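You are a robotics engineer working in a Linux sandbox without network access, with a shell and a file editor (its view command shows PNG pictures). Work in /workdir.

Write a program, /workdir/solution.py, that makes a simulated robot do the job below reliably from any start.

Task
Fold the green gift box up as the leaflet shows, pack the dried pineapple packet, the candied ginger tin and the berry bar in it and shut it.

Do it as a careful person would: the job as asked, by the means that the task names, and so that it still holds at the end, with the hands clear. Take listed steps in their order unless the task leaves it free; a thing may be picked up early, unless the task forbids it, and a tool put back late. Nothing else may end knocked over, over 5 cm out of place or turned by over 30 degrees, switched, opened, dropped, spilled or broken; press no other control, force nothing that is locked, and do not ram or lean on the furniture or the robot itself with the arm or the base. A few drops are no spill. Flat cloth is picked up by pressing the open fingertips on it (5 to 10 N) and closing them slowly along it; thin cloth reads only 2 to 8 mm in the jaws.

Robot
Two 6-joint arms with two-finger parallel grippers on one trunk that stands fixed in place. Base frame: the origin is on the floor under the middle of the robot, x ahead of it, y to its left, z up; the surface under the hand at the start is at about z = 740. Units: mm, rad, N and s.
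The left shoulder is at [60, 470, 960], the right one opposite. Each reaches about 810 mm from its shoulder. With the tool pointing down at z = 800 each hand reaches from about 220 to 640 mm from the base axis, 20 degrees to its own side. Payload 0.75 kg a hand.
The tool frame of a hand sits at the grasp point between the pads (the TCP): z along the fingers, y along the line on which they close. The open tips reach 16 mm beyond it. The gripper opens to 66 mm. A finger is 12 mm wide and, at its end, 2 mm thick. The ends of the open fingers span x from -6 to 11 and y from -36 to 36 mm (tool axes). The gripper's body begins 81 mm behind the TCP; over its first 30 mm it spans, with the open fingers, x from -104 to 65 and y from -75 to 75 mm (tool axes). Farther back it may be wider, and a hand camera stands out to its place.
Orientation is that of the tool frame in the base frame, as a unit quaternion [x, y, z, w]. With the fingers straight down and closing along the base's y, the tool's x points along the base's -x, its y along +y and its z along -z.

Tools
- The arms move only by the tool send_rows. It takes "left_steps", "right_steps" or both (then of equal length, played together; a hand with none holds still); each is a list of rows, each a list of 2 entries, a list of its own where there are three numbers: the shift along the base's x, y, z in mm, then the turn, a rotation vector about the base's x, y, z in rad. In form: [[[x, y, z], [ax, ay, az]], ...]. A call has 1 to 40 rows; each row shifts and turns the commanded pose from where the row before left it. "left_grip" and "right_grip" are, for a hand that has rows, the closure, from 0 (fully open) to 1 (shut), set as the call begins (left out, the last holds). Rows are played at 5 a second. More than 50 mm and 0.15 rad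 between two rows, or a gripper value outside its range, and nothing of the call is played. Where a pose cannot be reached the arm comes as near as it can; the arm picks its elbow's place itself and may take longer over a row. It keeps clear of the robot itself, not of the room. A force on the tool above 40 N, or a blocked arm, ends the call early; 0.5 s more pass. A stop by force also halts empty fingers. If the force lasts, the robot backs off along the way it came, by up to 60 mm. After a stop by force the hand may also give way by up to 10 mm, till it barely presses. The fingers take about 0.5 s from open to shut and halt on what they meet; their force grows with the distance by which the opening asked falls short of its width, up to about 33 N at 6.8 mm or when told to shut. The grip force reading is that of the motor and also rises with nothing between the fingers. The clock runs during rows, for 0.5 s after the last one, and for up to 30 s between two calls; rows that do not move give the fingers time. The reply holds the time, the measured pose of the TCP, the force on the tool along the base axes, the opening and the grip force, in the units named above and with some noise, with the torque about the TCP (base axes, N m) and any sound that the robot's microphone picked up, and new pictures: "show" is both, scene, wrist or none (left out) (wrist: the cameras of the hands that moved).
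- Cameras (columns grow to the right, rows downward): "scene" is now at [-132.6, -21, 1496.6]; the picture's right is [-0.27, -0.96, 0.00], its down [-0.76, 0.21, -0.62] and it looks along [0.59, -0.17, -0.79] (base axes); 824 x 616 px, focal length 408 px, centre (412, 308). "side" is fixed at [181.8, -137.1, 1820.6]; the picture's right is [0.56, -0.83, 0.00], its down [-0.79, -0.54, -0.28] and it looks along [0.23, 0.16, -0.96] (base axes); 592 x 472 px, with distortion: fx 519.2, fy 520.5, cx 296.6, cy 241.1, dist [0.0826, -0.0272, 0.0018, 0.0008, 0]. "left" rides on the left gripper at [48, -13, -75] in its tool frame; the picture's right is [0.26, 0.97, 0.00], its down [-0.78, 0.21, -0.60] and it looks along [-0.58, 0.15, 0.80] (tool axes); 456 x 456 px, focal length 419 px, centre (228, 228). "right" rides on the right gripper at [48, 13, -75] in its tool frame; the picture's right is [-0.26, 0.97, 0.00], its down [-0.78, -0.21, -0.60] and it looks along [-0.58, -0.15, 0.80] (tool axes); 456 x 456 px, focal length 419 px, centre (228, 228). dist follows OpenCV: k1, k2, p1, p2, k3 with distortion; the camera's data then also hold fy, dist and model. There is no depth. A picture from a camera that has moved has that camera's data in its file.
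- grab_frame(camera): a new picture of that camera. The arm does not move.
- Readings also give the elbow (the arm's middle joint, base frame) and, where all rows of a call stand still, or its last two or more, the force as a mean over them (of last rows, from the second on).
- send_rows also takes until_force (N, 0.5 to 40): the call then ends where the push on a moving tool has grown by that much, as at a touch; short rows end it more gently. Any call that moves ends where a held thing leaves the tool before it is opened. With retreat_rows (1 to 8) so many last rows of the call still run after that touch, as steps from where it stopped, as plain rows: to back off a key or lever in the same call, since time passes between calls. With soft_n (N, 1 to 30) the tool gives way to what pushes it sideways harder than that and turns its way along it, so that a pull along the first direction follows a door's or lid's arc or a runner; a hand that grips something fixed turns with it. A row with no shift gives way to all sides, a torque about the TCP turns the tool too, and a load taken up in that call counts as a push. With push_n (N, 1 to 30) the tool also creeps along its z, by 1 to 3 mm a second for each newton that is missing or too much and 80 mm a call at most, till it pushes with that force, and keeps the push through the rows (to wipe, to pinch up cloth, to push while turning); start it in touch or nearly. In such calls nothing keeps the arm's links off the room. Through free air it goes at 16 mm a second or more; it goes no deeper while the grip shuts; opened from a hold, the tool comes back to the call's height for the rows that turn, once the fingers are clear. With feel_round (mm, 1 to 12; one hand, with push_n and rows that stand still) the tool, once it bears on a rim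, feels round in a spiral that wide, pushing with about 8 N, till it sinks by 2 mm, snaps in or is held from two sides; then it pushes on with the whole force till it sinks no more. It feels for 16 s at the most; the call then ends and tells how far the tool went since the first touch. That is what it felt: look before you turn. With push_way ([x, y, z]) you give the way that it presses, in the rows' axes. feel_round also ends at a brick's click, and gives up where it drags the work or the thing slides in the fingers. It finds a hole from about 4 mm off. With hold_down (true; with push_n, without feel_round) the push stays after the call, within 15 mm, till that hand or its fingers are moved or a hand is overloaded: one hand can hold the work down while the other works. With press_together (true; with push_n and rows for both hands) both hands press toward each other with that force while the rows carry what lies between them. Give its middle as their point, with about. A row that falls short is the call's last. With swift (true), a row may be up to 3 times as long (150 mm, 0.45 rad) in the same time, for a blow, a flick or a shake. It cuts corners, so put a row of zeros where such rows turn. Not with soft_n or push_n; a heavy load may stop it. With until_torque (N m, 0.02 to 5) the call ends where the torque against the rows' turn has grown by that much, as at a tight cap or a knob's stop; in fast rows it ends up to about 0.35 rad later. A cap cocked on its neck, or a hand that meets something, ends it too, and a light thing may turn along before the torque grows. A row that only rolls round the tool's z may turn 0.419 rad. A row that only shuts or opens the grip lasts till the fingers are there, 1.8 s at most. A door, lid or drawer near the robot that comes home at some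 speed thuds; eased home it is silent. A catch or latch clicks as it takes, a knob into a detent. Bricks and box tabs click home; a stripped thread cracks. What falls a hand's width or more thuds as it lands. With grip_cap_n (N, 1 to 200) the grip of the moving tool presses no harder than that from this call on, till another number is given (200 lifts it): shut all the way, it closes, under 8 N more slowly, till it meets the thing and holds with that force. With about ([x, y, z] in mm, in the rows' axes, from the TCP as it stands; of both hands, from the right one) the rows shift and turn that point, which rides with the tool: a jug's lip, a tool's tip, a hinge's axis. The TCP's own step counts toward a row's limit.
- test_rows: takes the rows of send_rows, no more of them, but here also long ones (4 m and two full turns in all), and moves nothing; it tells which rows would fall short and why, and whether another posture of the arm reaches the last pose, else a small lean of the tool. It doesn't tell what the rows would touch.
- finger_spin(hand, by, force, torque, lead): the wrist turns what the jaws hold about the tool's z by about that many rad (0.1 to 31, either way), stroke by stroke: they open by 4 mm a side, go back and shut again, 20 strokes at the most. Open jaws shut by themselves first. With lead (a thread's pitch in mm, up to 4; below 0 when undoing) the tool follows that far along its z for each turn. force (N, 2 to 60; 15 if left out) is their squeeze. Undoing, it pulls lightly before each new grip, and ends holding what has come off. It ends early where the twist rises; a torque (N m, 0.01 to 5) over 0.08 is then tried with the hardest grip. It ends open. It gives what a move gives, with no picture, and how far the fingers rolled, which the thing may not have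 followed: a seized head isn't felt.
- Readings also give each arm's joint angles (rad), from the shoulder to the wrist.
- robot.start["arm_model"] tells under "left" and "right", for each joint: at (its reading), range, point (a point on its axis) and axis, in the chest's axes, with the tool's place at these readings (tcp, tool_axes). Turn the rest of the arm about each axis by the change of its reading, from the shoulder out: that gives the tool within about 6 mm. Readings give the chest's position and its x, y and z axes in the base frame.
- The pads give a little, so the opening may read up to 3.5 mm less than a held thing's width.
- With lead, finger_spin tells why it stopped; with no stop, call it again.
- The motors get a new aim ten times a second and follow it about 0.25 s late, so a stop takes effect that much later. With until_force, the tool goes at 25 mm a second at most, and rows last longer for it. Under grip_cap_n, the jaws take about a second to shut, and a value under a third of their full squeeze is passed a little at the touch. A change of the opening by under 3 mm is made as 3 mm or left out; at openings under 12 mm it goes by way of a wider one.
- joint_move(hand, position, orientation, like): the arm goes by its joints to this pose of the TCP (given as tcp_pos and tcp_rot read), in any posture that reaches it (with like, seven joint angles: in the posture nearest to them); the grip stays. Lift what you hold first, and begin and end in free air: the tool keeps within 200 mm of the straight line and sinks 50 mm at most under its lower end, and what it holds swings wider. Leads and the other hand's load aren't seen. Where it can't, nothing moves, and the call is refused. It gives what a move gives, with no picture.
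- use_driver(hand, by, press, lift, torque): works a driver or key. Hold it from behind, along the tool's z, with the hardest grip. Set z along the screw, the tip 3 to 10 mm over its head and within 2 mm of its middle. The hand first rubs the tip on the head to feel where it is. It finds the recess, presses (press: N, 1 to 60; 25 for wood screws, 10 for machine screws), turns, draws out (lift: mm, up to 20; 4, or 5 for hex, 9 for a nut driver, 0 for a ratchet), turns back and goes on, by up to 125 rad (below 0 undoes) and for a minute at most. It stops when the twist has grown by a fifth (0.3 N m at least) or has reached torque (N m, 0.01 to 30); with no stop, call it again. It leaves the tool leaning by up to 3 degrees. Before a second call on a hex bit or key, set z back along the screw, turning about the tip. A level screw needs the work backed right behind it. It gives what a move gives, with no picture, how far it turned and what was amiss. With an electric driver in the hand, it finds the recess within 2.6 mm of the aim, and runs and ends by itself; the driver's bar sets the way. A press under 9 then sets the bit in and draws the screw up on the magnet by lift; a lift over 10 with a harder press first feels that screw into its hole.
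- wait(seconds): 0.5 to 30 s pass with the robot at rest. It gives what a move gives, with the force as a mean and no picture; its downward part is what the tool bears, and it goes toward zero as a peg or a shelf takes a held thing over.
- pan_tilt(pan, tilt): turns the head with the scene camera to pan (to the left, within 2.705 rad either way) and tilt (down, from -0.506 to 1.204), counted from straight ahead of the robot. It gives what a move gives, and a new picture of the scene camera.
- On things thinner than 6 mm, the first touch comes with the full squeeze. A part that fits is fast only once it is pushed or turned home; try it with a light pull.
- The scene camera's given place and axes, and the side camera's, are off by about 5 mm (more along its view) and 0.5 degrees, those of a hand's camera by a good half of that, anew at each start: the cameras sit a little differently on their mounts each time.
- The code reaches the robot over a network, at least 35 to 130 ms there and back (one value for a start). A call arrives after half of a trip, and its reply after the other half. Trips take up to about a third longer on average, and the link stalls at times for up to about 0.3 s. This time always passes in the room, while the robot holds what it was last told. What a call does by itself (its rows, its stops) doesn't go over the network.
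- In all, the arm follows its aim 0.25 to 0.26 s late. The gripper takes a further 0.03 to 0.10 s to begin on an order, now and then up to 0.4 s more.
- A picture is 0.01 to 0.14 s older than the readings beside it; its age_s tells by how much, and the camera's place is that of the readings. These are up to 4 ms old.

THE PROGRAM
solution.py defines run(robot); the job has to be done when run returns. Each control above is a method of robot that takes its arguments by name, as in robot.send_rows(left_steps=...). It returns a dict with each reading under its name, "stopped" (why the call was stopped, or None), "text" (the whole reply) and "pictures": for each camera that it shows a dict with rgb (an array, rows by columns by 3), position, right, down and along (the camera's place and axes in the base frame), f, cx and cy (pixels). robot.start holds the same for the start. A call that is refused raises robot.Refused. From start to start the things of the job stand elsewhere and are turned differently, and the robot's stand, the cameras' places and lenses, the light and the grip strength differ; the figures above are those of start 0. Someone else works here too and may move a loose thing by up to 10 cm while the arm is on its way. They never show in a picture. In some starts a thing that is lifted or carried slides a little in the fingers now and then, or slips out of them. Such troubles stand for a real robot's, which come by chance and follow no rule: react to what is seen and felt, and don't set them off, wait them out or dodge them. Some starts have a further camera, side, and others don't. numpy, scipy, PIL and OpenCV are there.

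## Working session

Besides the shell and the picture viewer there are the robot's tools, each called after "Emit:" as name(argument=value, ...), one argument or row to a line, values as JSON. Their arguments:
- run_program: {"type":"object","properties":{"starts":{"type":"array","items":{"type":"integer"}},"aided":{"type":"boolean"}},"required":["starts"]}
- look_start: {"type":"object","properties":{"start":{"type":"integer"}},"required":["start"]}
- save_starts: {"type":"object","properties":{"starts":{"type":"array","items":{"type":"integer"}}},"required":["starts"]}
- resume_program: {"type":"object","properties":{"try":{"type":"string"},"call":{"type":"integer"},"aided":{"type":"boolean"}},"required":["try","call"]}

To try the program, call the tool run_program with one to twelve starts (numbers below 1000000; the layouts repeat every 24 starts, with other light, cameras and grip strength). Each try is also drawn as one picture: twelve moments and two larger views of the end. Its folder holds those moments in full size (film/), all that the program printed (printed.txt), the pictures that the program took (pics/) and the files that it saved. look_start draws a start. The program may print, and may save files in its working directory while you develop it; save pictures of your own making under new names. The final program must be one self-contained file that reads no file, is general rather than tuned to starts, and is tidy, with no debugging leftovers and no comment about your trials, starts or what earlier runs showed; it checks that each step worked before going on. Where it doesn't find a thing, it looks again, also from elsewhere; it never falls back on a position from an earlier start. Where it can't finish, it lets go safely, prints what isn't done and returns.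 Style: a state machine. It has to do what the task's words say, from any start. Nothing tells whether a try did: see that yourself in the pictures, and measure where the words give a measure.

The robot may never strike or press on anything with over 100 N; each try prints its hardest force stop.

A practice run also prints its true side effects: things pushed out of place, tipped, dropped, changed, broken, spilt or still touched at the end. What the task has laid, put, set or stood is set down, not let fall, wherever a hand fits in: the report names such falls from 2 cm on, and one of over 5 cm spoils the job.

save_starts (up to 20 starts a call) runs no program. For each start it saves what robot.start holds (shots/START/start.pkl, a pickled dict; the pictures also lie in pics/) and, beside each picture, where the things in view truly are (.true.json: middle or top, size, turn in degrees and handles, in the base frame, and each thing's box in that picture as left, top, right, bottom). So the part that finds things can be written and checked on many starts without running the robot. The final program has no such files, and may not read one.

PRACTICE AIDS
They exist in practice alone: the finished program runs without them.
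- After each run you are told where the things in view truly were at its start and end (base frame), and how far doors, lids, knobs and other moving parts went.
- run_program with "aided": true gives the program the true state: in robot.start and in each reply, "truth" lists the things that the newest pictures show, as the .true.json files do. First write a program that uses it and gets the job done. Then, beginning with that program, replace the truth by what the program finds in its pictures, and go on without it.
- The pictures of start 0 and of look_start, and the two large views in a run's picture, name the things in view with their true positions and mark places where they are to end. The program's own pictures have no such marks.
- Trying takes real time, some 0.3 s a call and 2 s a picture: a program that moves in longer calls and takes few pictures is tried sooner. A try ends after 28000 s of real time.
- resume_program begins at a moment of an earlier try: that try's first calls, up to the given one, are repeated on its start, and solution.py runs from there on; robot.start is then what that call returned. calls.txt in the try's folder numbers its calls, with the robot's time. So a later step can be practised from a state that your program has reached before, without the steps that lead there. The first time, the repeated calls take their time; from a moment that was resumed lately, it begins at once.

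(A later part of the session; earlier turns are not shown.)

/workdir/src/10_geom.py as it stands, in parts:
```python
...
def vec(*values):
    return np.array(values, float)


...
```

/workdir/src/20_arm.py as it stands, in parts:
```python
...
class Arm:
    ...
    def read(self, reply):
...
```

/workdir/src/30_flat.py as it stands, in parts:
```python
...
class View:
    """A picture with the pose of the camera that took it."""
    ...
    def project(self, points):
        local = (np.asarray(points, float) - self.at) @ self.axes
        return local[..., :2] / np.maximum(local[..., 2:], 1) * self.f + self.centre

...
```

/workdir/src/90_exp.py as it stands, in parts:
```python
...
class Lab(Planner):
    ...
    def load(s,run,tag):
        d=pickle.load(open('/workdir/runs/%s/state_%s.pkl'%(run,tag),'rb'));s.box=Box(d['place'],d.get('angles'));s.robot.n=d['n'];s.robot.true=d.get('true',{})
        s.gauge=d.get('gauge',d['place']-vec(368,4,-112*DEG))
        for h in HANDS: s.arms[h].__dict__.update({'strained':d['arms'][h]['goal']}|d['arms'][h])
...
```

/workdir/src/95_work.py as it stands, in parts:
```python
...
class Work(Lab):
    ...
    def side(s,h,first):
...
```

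View /workdir/v/a.png

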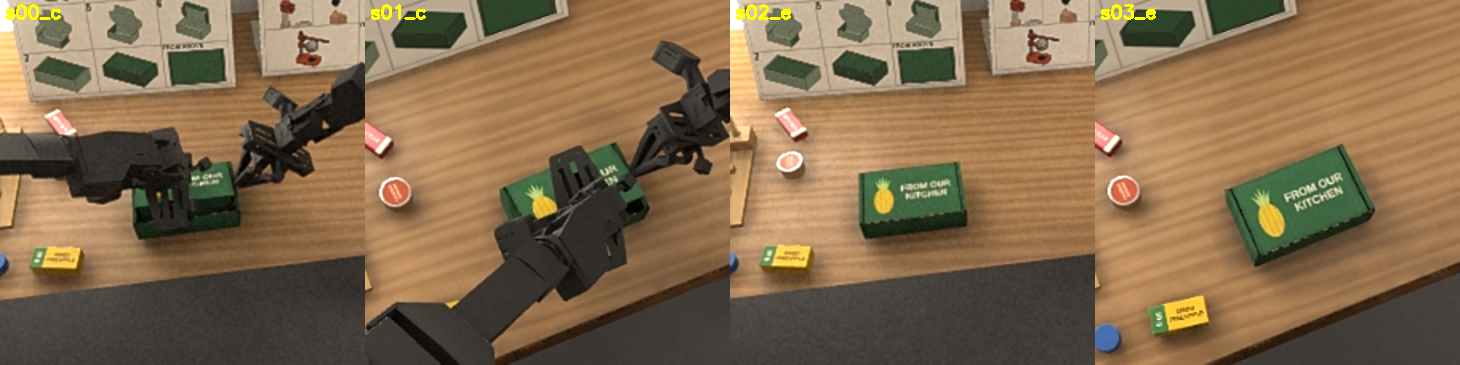

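```bash
cd /workdir && python3 - <<'E'
import json,glob,numpy as np
for k in range(24):
    T={}
    for f in glob.glob('shots/%d/pics/*.true.json'%k):
        d=json.load(open(f));d=d if isinstance(d,list) else d.get('things',d)
        for t in d: T[t['name']]=t
    g=lambda n:'%4d,%4d/%4d'%(*T[n]['centre'][:2],T[n]['yaw']) if n in T else '      -       '
    hy=[T[n]['centre'][1] for n in ('parts holder','kale marker','chard marker','basil marker') if n in T]
    print('%2d'%k,'box',g('green gift box'),'P',g('dried pineapple packet'),'T',g('candied ginger tin'),'B',g('berry bar'),'H',hy[:1],'side' if glob.glob('shots/%d/pics/*side.png'%k) else '')
E
python3 lay.py
```

```text
 0 box  401,-179/ 171 P  274,  81/ 158 T  413, 166/ -12 B  552,  23/  62 H [275.0] side
 1 box  383,-311/-135 P  336, 113/  71 T  601,  30/ -96 B  275, -17/  93 H [225.0] side
 2 box  346,-117/ -50 P  583, 198/  57 T  258, 305/-146 B  475, 267/ -52 H [] side
 3 box  401, -45/-129 P  550, 142/-151 T  443, 284/   6 B  624, 274/-106 H [375.0] side
 4 box  433, -92/ 109 P  260, 214/-127 T  285, 102/ -44 B  529,  95/ 135 H [325.0] side
 5 box  361,  -3/-119 P  524, 235/-118 T  405, 254/-177 B  605, 304/   3 H [] side
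 6 box  455,-132/ 133 P  357, 119/-177 T  534,  16/-109 B  268,  44/-133 H [275.0] side
 7 box  427,-108/-114 P  396, 219/-162 T  598, 116/ -96 B  522, 173/-147 H [] side
 8 box  437,-212/-166 P  553,  91/ -95 T  474, 217/ 128 B  280,  49/ -97 H [] side
 9 box  409, -41/ 170 P  307, 228/  -5 T  433, 268/  -8 B  522, 284/ -50 H [425.0] side
10 box  291,-164/-102 P  307,  99/ 114 T  546,  60/ 134 B  436, 127/ -90 H [] side
11 box  385,-115/-119 P  349, 198/-146 T  528, 168/  15 B  344,  99/-102 H [] side
12 box  368,   4/-112 P  271, 241/ 171 T  461, 250/   5 B  565, 259/ 122 H [375.0] side
13 box  369, -69/-118 P  332, 263/ 144 T  323, 142/ 168 B  585,  86/-156 H [375.0] side
14 box  354,-107/ 172 P  347, 208/ -68 T  567, 165/   5 B  321,  80/ 168 H [325.0] side
15 box  383,-134/ -56 P  418, 172/-156 T  321, 162/ -87 B  572, 108/ -29 H [325.0] side
16 box  403,-293/-156 P  581, -33/ 158 T  366, -77/ 151 B  503,  96/ 172 H [225.0] side
17 box  384,-245/ -60 P  369,  37/ 116 T  598,  69/ 172 B  399, 133/ -82 H [225.0] side
18 box  463,-220/ 156 P  432, -48/  87 T  415, 159/ -85 B  603, 177/  98 H [275.0] side
19 box  348,-102/ -65 P  547, 116/  40 T  386, 311/-148 B  488, 211/  47 H [425.0] side
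20 box  336,-126/ -93 P  341, 231/-126 T  494, 229/ 179 B  639, 116/ 141 H [375.0] side
21 box  399,  27/-124 P  285, 315/  17 T  396, 267/-160 B  530, 200/ 179 H [425.0] side
22 box  460,-219/-178 P  384, -49/ -11 T  518, 109/ -97 B  612, 119/-179 H [225.0] side
23 box  491,-248/-110 P  401,  39/ -80 T  615,  87/ -91 B  494, 113/-130 H [225.0] side
```

View /workdir/v/b.png

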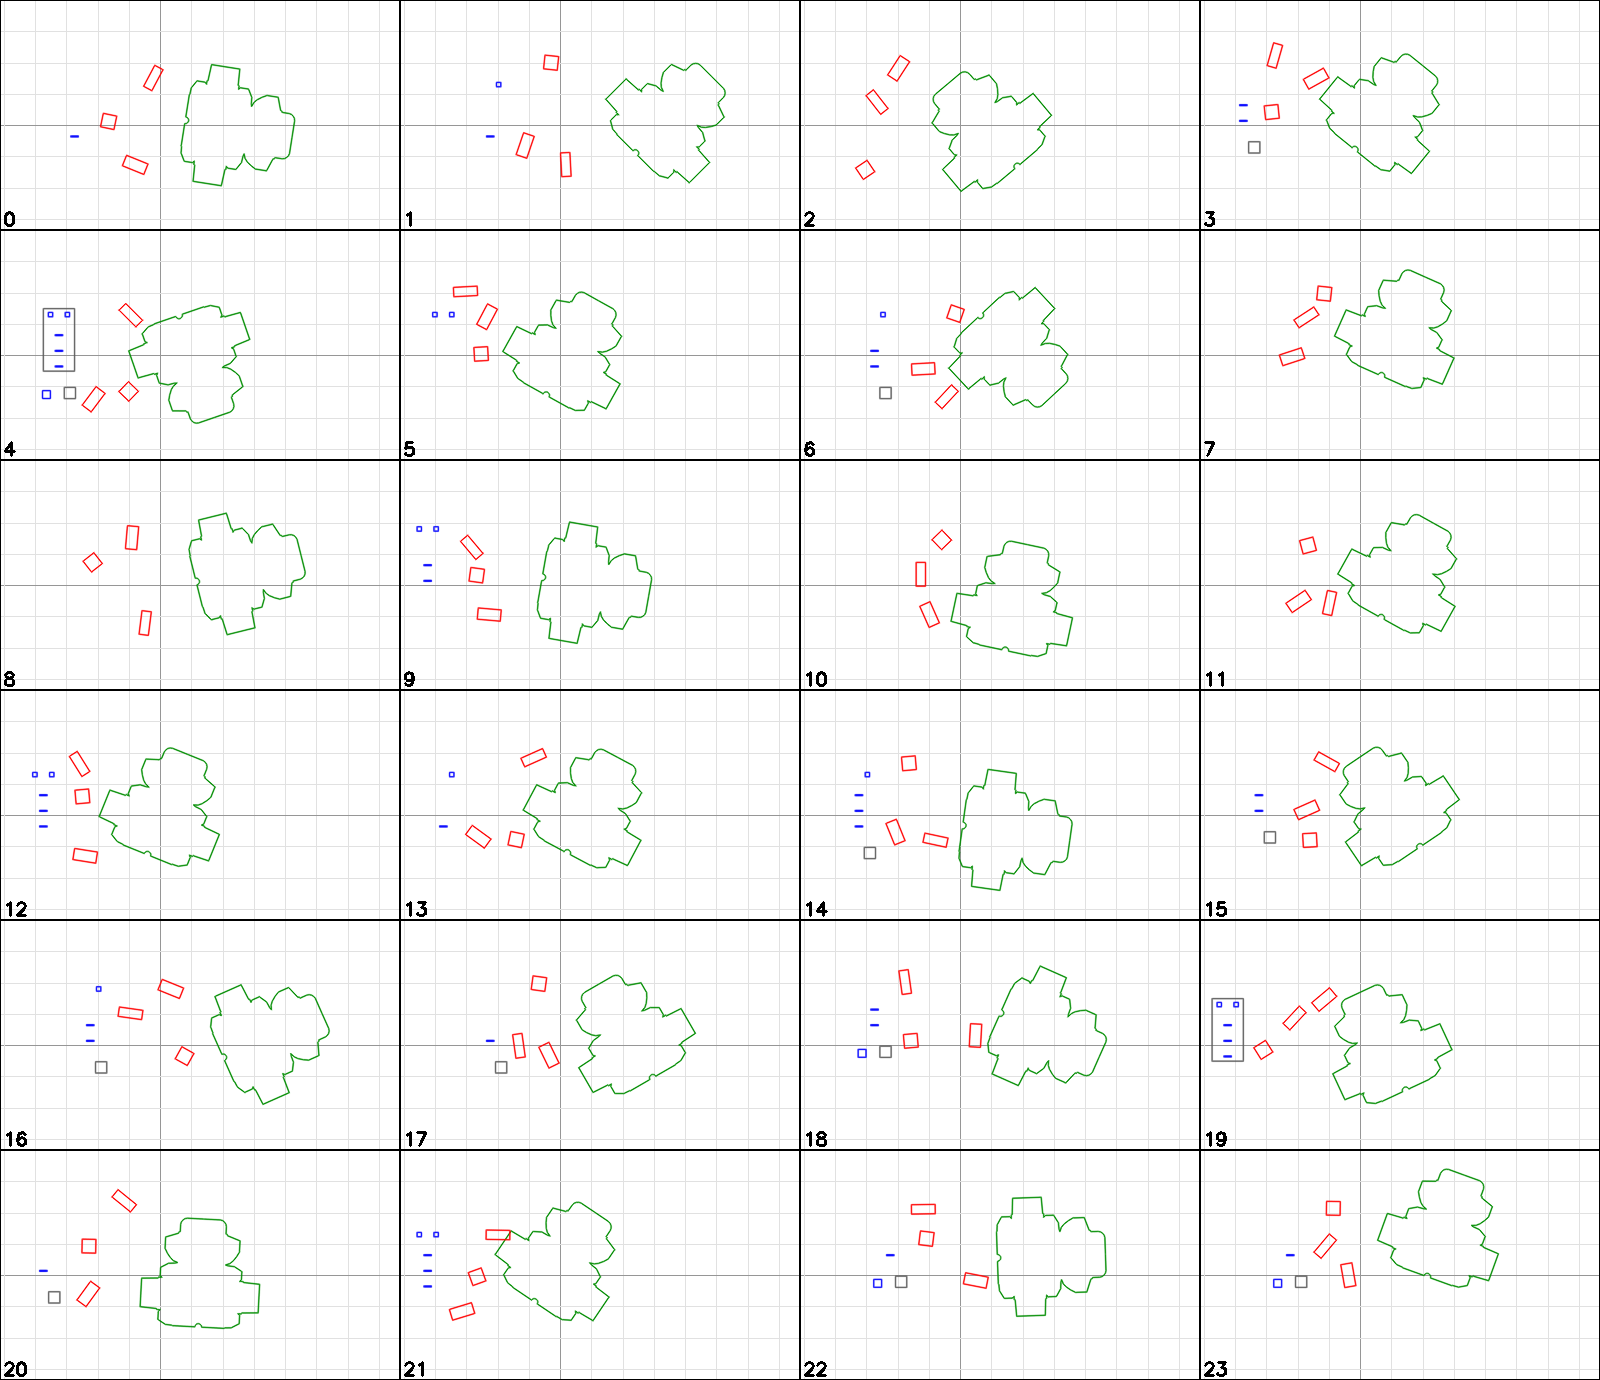

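```bash
cd /workdir && cat > t5.py <<'E'
exec(open('off.py').read())
ims=[]
for k in (23,16,4):
    st=pickle.load(open('shots/%d/start.pkl'%k,'rb'));v=View(st['pictures']['scene'])
    u,w=np.int32(v.project(vec(460,130,760)));im=st['pictures']['scene']['rgb'][...,::-1]
    im=cv2.copyMakeBorder(im,200,200,200,200,0)[w+200-130:w+200+110,u+200-130:u+200+90];ims.append(cv2.resize(cv2.convertScaleAbs(im,alpha=1.2),None,fx=2.4,fy=2.4,interpolation=cv2.INTER_CUBIC))
cv2.imwrite('v/b.png',np.hstack(ims))
E
python3 t5.py
```

```text
(no output)
```

View /workdir/v/b.png

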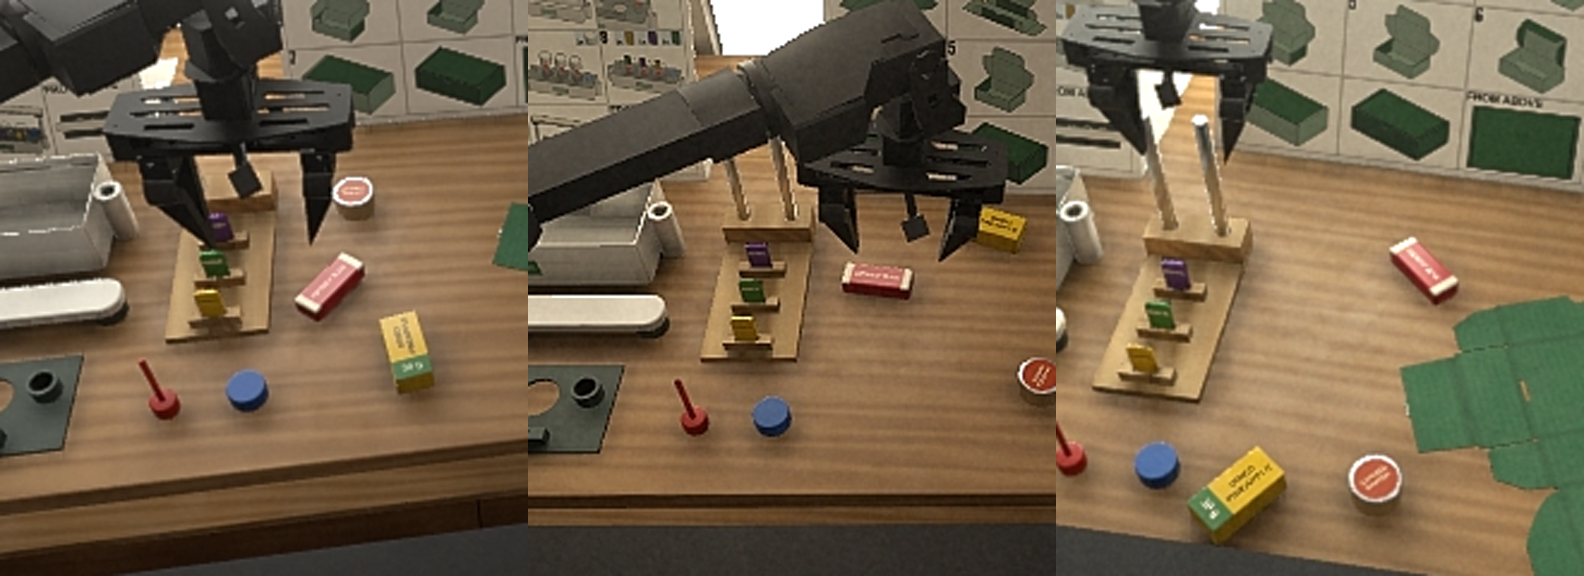

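```bash
cd /workdir; ls; wc -l src/*; cat src/00_dev.py src/10_geom.py src/20_arm.py
```

```text
__pycache__
an1.py
an10.py
an11.py
an2.py
an3.py
an4.py
an5.py
an6.py
an7.py
an8.py
an9.py
dev
dry.py
last.sh
lay.py
mk.sh
mont.py
mp.py
off.py
pics
runs
shots
solution.py
src
start0
t1.py
t2.py
t3.py
t4.py
t5.py
v
    7 src/00_dev.py
   67 src/10_geom.py
  321 src/20_arm.py
  240 src/30_flat.py
   86 src/35_box.py
   69 src/40_plan.py
   96 src/90_exp.py
  233 src/95_work.py
 1119 total
import pickle, sys, time, json
import numpy as np
np.set_printoptions(precision=2,suppress=True,linewidth=200)
_OUT=[None]
def trace(*a):
    if _OUT[0] is None: print(*a)
    else: print(*[round(float(x),2) if isinstance(x,(float,np.floating)) else x for x in a],file=_OUT[0],flush=True)
import numpy as np
import cv2
from scipy.ndimage import map_coordinates
from scipy.optimize import least_squares
from scipy.spatial import ConvexHull, cKDTree
from scipy.spatial.transform import Rotation

DEG = np.pi / 180
TABLE = 740.0
HANDS = ("left", "right")
OTHER = {"left": "right", "right": "left"}
UP = np.array([0.0, 0.0, 1.0])
DOWN = np.diag([-1.0, 1.0, -1.0])


class Failed(Exception):
    """A step of the job that cannot be completed."""


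class Stopped(Failed):
    """A move that ended early."""


# ---------------------------------------------------------------- geometry

def vec(*values):
    return np.array(values, float)


def unit(v):
    v = np.asarray(v, float)
    return v / np.linalg.norm(v)


def rot(v):
    return cv2.Rodrigues(np.asarray(v, float))[0]


def rotvec(R):
    return Rotation.from_matrix(R).as_rotvec()


def rx(a):
    c, s = np.cos(a), np.sin(a)
    return np.array([[1, 0, 0], [0, c, -s], [0, s, c]])


def ry(a):
    c, s = np.cos(a), np.sin(a)
    return np.array([[c, 0, s], [0, 1, 0], [-s, 0, c]])


def rz(a):
    c, s = np.cos(a), np.sin(a)
    return np.array([[c, -s, 0], [s, c, 0], [0, 0, 1]])


def wrap(a):
    return (a + np.pi) % (2 * np.pi) - np.pi


def tool_frame(along, closing):
    """Tool axes with the fingers along one direction and the jaws closing near another."""
    z = unit(along)
    y = unit(np.asarray(closing, float) - z * np.dot(closing, z))
    return np.column_stack([np.cross(y, z), y, z])


# ---------------------------------------------------------------- the arms

SHOULDER = {"left": vec(60, 470, 960), "right": vec(60, -470, 960)}
JOINT_LOW = vec(-3.05, -1.81, 0.035, -3.05, -1.83, -3.05)
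JOINT_HIGH = vec(3.05, 1.221, 3.10, 3.05, 2.199, 3.05)
UPPER_ARM, FOREARM, HAND_LENGTH = vec(59.55, 0, 300), 300.0, 199.7
JOINT_STIFFNESS = vec(65, 300, 200, 17, 100, 10) * 1000  # N mm / rad
TIP = vec(2.8, 0, 16.2)  # middle of the finger ends in the tool frame
OPEN = 66.0


def forward(hand, q, joints=False):
    """Nominal tool pose; with joints, also a point on each joint axis and the axes."""
    R0 = rz(q[0])
    R1 = R0 @ ry(q[1])
    R2 = R1 @ ry(q[2])
    R3 = R2 @ rz(q[3])
    R = R3 @ ry(q[4]) @ rz(q[5])
    shoulder = SHOULDER[hand]
    elbow = shoulder + R1 @ UPPER_ARM
    wrist = elbow + FOREARM * R2[:, 2]
    p = wrist + HAND_LENGTH * R[:, 2]
    if not joints:
        return p, R
    return (p, R, np.array([shoulder, shoulder, elbow, elbow, wrist, wrist]),
            np.array([[0, 0, 1], R0[:, 1], R0[:, 1], R2[:, 2], R3[:, 1], R[:, 2]]))


def inverse(hand, p, R):
    """Nominal joint angles with the elbow up, or None beyond the arm's reach."""
    w = p - HAND_LENGTH * R[:, 2] - SHOULDER[hand]
    upper, crank = np.linalg.norm(UPPER_ARM), np.arctan2(UPPER_ARM[0], UPPER_ARM[2])
    c = (w @ w - upper ** 2 - FOREARM ** 2) / (2 * upper * FOREARM)
    if abs(c) > 1:
        return None
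    bend = np.arccos(c)
    q0 = np.arctan2(w[1], w[0])
    q1 = np.arctan2(np.hypot(w[0], w[1]), w[2]) - np.arctan2(FOREARM * np.sin(bend), upper + FOREARM * c) - crank
    M = (rz(q0) @ ry(q1 + bend + crank)).T @ R
    return vec(q0, q1, bend + crank, np.arctan2(M[1, 2], M[0, 2]),
               np.arccos(np.clip(M[2, 2], -1, 1)), np.arctan2(M[2, 1], -M[2, 0]))


def jacobian(hand, q):
    p, _, points, axes = forward(hand, q, True)
    return np.cross(axes, p - points).T


def finger_corners(gap, side):
    """Corners of one wedge-shaped finger in the tool frame."""
    corners = [(x, y, 16.3) for x in (-2.2, 7.9) for y in (0.1, 1.75)]
    corners += [(x, y, -40) for x in (-20.7, 19.1) for y in (5.2, 26.8)]
    return (np.array(corners) + (0, gap / 2, 0)) * (1, side, 1)


def block_surface(low, high, step=10.0):
    """Points all over the faces of a block."""
    axes = [np.linspace(a, b, 2 + int((b - a) / step)) for a, b in zip(low, high)]
    grid = np.stack(np.meshgrid(*axes), -1).reshape(-1, 3)
    return grid[((grid == low) | (grid == high)).any(1)]


# The hand as blocks in the tool frame: rail, motor, long bracket, camera. A finger is a wedge.
HAND_BLOCKS = np.array([[(-35, -75, -111), (25, 75, -81)], [(-28, -32, -215), (28, 32, -111)],
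                        [(-104, -23, -128), (-35, 23, -81)], [(25, -30, -111), (65, 30, -78)]], float)
HAND_SURFACE = np.vstack([block_surface(*block) for block in HAND_BLOCKS])
FINGER_SURFACE = np.vstack([finger_corners(0, 1)[:4] * (1 - t) + finger_corners(0, 1)[4:] * t
                            for t in np.linspace(0, 1.7, 18)])
FINGER_FACES = np.unique(ConvexHull(FINGER_SURFACE).equations.round(3), axis=0)
FOREARM_RADIUS = 33.0


def at_tip(tip, R):
    """The tool pose that has the finger ends at this point."""
    return tip - R @ TIP, R


def picture_pose(picture):
    axes = np.column_stack([picture["right"], picture["down"], picture["along"]])
    return np.array(picture["position"], float), Rotation.from_matrix(axes).as_matrix()


class Arm:
    """One arm: its calibration, its latest reading and the slack of its joints."""

    # joint zeros (rad), base shift (mm), base tilt (rad), camera shift (mm), camera turn (rad)
    ERROR_SIZE = np.r_[vec(2, 1, 1, 4, 1.5, 2) * DEG, 9, 9, 1.5, 0.4 * DEG, 0.4 * DEG, 3, 3, 3, [0.8 * DEG] * 3]

    def __init__(self, name, start):
        self.name = name
        self.side = 1 if name == "left" else -1
        self.error = np.zeros(17)
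        self.read(start)
        p, R = forward(name, self.q)
        c, C = picture_pose(start["pictures"][name])
        self.camera_at, self.camera_axes = R.T @ (c - p), R.T @ C
        self.command = self.q.copy()   # joint angles of the commanded pose
        self.goal = self.q.copy()      # where that command is meant to bring the joints
        self.load = np.zeros(3)        # the force with which the fingertips are meant to push there
        self.strained = self.q.copy()  # the goal plus the give of the joints under that force
        self.way = np.ones(6)          # the way each joint last turned
        self.trim = np.zeros(6)
        self.in_step = False           # whether the command is known exactly

    def read(self, reply):
        p = np.array(reply[self.name + "_tcp_pos"], float)
        q = inverse(self.name, p, Rotation.from_quat(reply[self.name + "_tcp_rot"]).as_matrix())
        if q is None:
            flip = np.where([1, 0, 0, 1, 0, 1], -self.side, 1)
            q = np.array(reply[self.name + "_joint angles"])[[0, 1, 3, 4, 5, 6]] * flip
        self.q = q
        self.gap = reply[self.name + "_finger_gap"]
        self.force = np.array(reply[self.name + "_ft_force"], float)

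    def pose(self, q=None, error=None):
        """True pose of the tool at the given joint readings."""
        e = self.error if error is None else error
        p, R = forward(self.name, (self.q if q is None else q) + e[:6])
        tilt = rot((e[9], e[10], 0))
        return SHOULDER[self.name] + tilt @ (p - SHOULDER[self.name]) + e[6:9], tilt @ R

    def tip(self, q=None):
        p, R = self.pose(q)
        return p + R @ TIP

    def camera_in_tool(self, error=None):
        e = self.error if error is None else error
        return self.camera_at + e[11:14], self.camera_axes @ rot(e[14:17])

    def camera(self, picture, error=None):
        """True pose of the hand camera when it took the picture."""
        c, C = picture_pose(picture)
        R = C @ self.camera_axes.T
        q = inverse(self.name, c - R @ self.camera_at, R)
        p, R = self.pose(q, error)
        at, axes = self.camera_in_tool(error)
        return p + R @ at, R @ axes

    def solve(self, p, R, margin=0.045):
        """Joint readings at which the tool truly has this pose, or None."""
        e = self.error
        tilt = rot((e[9], e[10], 0))
        q = inverse(self.name, SHOULDER[self.name] + tilt.T @ (p - e[6:9] - SHOULDER[self.name]), tilt.T @ R)
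        if q is None:
            return None
        q = q - e[:6]
        upper = JOINT_HIGH - margin * vec(1, 0.2, 1, 1, 1, 1)
        if np.any(q < JOINT_LOW + margin) or np.any(q > upper) or q[2] < 0.5 or q[4] < 0.2:
            return None
        return q

    def forearm(self, q):
        _, _, points, _ = forward(self.name, q, True)
        return points[2] + self.error[6:9], points[4] + self.error[6:9]

    def surface(self):
        """Points on the hand and forearm at the goal."""
        p, R = self.pose(self.goal)
        finger = FINGER_SURFACE + (0, self.gap / 2, 0)
        elbow, wrist = self.forearm(self.goal)
        across = tool_frame(wrist - elbow, (0.1, 0.1, 1))
        ring = FOREARM_RADIUS * np.array([across @ rz(a)[:, 0] for a in np.arange(12) * np.pi / 6])
        return np.vstack([np.vstack([HAND_SURFACE, finger, finger * (1, -1, 1)]) @ R.T + p]
                         + [elbow + (wrist - elbow) * t + ring for t in np.linspace(0, 1.1, 18)])

    def clearance(self, q, gap, points):
        """How far the hand with the forearm, and how far the fingers, stay from the points."""
        p, R = self.pose(q)
        local = (points - p) @ R
        body = np.maximum(np.maximum(HAND_BLOCKS[:, None, 0] - local, local - HAND_BLOCKS[:, None, 1]), 0)
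        elbow, wrist = self.forearm(q)
        along = np.clip((points - elbow) @ (wrist - elbow) / FOREARM ** 2, 0, 1)
        forearm = np.linalg.norm(points - elbow - np.outer(along, wrist - elbow), axis=1).min() - FOREARM_RADIUS
        local[:, 1] = abs(local[:, 1]) - gap / 2
        return (min(np.sqrt((body ** 2).sum(2).min()), forearm),
                (local @ FINGER_FACES[:, :3].T + FINGER_FACES[:, 3]).max(1).min())

    def headroom(self, q):
        """How far the hand's body stays from the table and from the robot's own platform."""
        p, R = self.pose(q)
        body = HAND_SURFACE @ R.T + p
        nominal = np.vstack([body, p + R @ TIP]) - self.error[6:9]
        beside = np.maximum(nominal[:, 0] - 165, nominal[:, 2] - 842) - 22 * np.r_[HAND_SURFACE[:, 0] < -60, 0]
        return min(body[:, 2].min() - TABLE, beside.min())

    def pushing(self, q, force):
        """Joint goal with which the fingertips, held at q, push with this force."""
        _, R, points, axes = forward(self.name, q, True)
        return q + np.cross(axes, points[4] + R @ (TIP + (0, 0, HAND_LENGTH)) - points) @ force / JOINT_STIFFNESS

    def slack(self, q):
        """Middle and half width of the band of commands that leave the joints at q."""
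        _, R, points, axes = forward(self.name, q, True)
        masses = ((0.8, 0.3 * points[1] + 0.7 * points[2]), (0.73, 0.4 * points[2] + 0.6 * points[4]),
                  (0.77, points[4] + 108 * R[:, 2] - 17 * R[:, 0]))
        shoulder, elbow = (abs(sum(m * np.cross(at - points[j], (0, 0, -0.00981)) @ axes[j]
                                   for m, at in masses[j - 1:])) for j in (1, 2))
        return (vec(0, -0.145 * shoulder, -0.14 * elbow, 0, 0, 0) * DEG,
                vec(0.08, 0.103 * shoulder, 0.11 * elbow, 0.14, 0.16, 0.12) * DEG)

    def aim(self, q, load=(0, 0, 0)):
        """The command that takes the joints from the last goal on to q, pushing with the load."""
        self.load = np.array(load, float)
        strained = self.pushing(q, self.load)
        moving = abs(strained - self.strained) > 0.02 * DEG
        self.way = np.where(moving, np.sign(strained - self.strained), self.way)
        self.goal, self.strained = q, np.where(moving, strained, self.strained)
        middle, half = self.slack(q)
        return strained + middle + self.trim + self.way * half

    def forget(self):
        """After a stop the command is the measured pose, as near as the last reading tells it."""
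        self.command, self.goal, self.strained = self.q.copy(), self.q.copy(), self.q.copy()
        self.load, self.in_step = np.zeros(3), False


class Mover:
    """Moves both arms along true poses and keeps their readings."""

    def __init__(self, robot):
        self.robot = robot
        self.arms = {name: Arm(name, robot.start) for name in HANDS}
        self.reply = robot.start
        self.heard = []

    def note(self, reply):
        self.reply = reply
        for arm in self.arms.values():
            arm.read(reply)
        return reply

    def synchronise(self, name):
        """Give the arm an absolute command that keeps it where it is, so that rows start from a known one."""
        arm = self.arms[name]
        arm.forget()
        command = arm.aim(arm.q.copy())
        p, R = forward(name, command)
        try:
            self.note(self.robot.joint_move(hand=name, position=p.tolist(),
                                            orientation=Rotation.from_matrix(R).as_quat().tolist()))
            arm.command, arm.in_step = command, True
        except self.robot.Refused:
            pass

    def line(self, name, poses, step=25.0, turn=0.1):
        """Joint goals along straight lines through the poses."""
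        arm = self.arms[name]
        p0, R0 = arm.pose(arm.goal)
        goals = []
        for p, R in poses:
            w = rotvec(R @ R0.T)
            n = int(np.ceil(max(np.linalg.norm(p - p0) / step, np.linalg.norm(w) / turn, 1e-6)))
            goals += [arm.solve(p0 + (p - p0) * t, rot(w * t) @ R0) for t in np.arange(1, n + 1) / n]
            p0, R0 = p, R
        if any(q is None for q in goals) or abs(np.diff([arm.goal] + goals, axis=0)).max() > 1:
            raise Failed(f"the {name} arm cannot follow a way to {np.round(poses[-1][0])}")
        return goals

    def swing(self, name, q):
        """Joint goals straight to q in joint space."""
        q0 = self.arms[name].goal
        n = int(np.ceil(max(abs((q - q0) / vec(0.05, 0.05, 0.06, 0.12, 0.1, 0.13))))) + 1
        return [q0 + (q - q0) * t for t in np.arange(1, n + 1) / n]

    def play(self, goals, gaps=None, rest=1, loads=None, **options):
        """Run lists of joint goals, one per hand, side by side; loads lists the push at each goal."""
        count = max(len(g) for g in goals.values())
        commands = {}
        for name, own in goals.items():
            arm = self.arms[name]
            pushes = (loads or {}).get(name, [arm.load] * len(own))
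            commands[name] = [arm.command] + [arm.aim(q, push) for q, push in zip(own, pushes)]
            commands[name] += [commands[name][-1]] * (count - len(own))
        self.send(commands, gaps, rest, **options)

    def send(self, commands, gaps=None, rest=1, pace=48.0, **options):
        """Turn lists of joint commands into rows no longer than pace, and send them."""
        rows = {name: [] for name in commands}
        poses = {name: [forward(name, q) for q in own] for name, own in commands.items()}
        for k in range(1, len(next(iter(poses.values())))):
            moves = {name: (own[k][0] - own[k - 1][0], rotvec(own[k][1] @ own[k - 1][1].T))
                     for name, own in poses.items()}
            n = 1 + int(max(max(np.linalg.norm(d) / pace, np.linalg.norm(w) / 0.145) for d, w in moves.values()))
            for name, (d, w) in moves.items():
                rows[name] += [[(d / n).tolist(), (w / n).tolist()]] * n
        for name in rows:
            rows[name] += [[[0, 0, 0], [0, 0, 0]]] * rest
            self.arms[name].command = commands[name][-1]
        for first in range(0, len(next(iter(rows.values()))), 40):
            call = {name + "_steps": own[first:first + 40] for name, own in rows.items()}
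            for name, gap in (gaps or {}).items():
                call[name + "_grip"] = float(np.clip(1 - gap / OPEN, 0, 1))
            reply = self.note(self.robot.send_rows(**call, **options))
            if reply["stopped"] or "out of reach" in reply["text"]:
                for name in rows:
                    self.synchronise(name)
                raise Stopped(f"a move fell short: {reply['stopped'] or 'out of reach'}")

    def go(self, name, *poses, gap=None, step=25.0, turn=0.1, **options):
        self.play({name: self.line(name, poses, step, turn)}, None if gap is None else {name: gap}, **options)

    def grip(self, name, gap, rest=4, **options):
        self.send({name: [self.arms[name].command]}, {name: gap}, rest, **options)

    def settle(self, name, tolerance=0.7, tries=5):
        """In free air, trim the command until the fingertips truly are at the goal."""
        arm = self.arms[name]
        for _ in range(tries):
            if np.linalg.norm(arm.tip() - arm.tip(arm.goal)) < tolerance:
                break
            miss = arm.goal - arm.q
            miss[abs(miss) * np.maximum(np.linalg.norm(jacobian(name, arm.q), axis=0), 60) < 0.25] = 0
            way = np.where(miss == 0, arm.way, np.sign(miss))
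            arm.trim += miss * np.where(way == arm.way, 1, 0.5)
            arm.way = way
            self.send({name: [arm.command, arm.aim(arm.goal)]})

    def picture(self, camera):
        return self.robot.grab_frame(camera=camera)["pictures"][camera]
```

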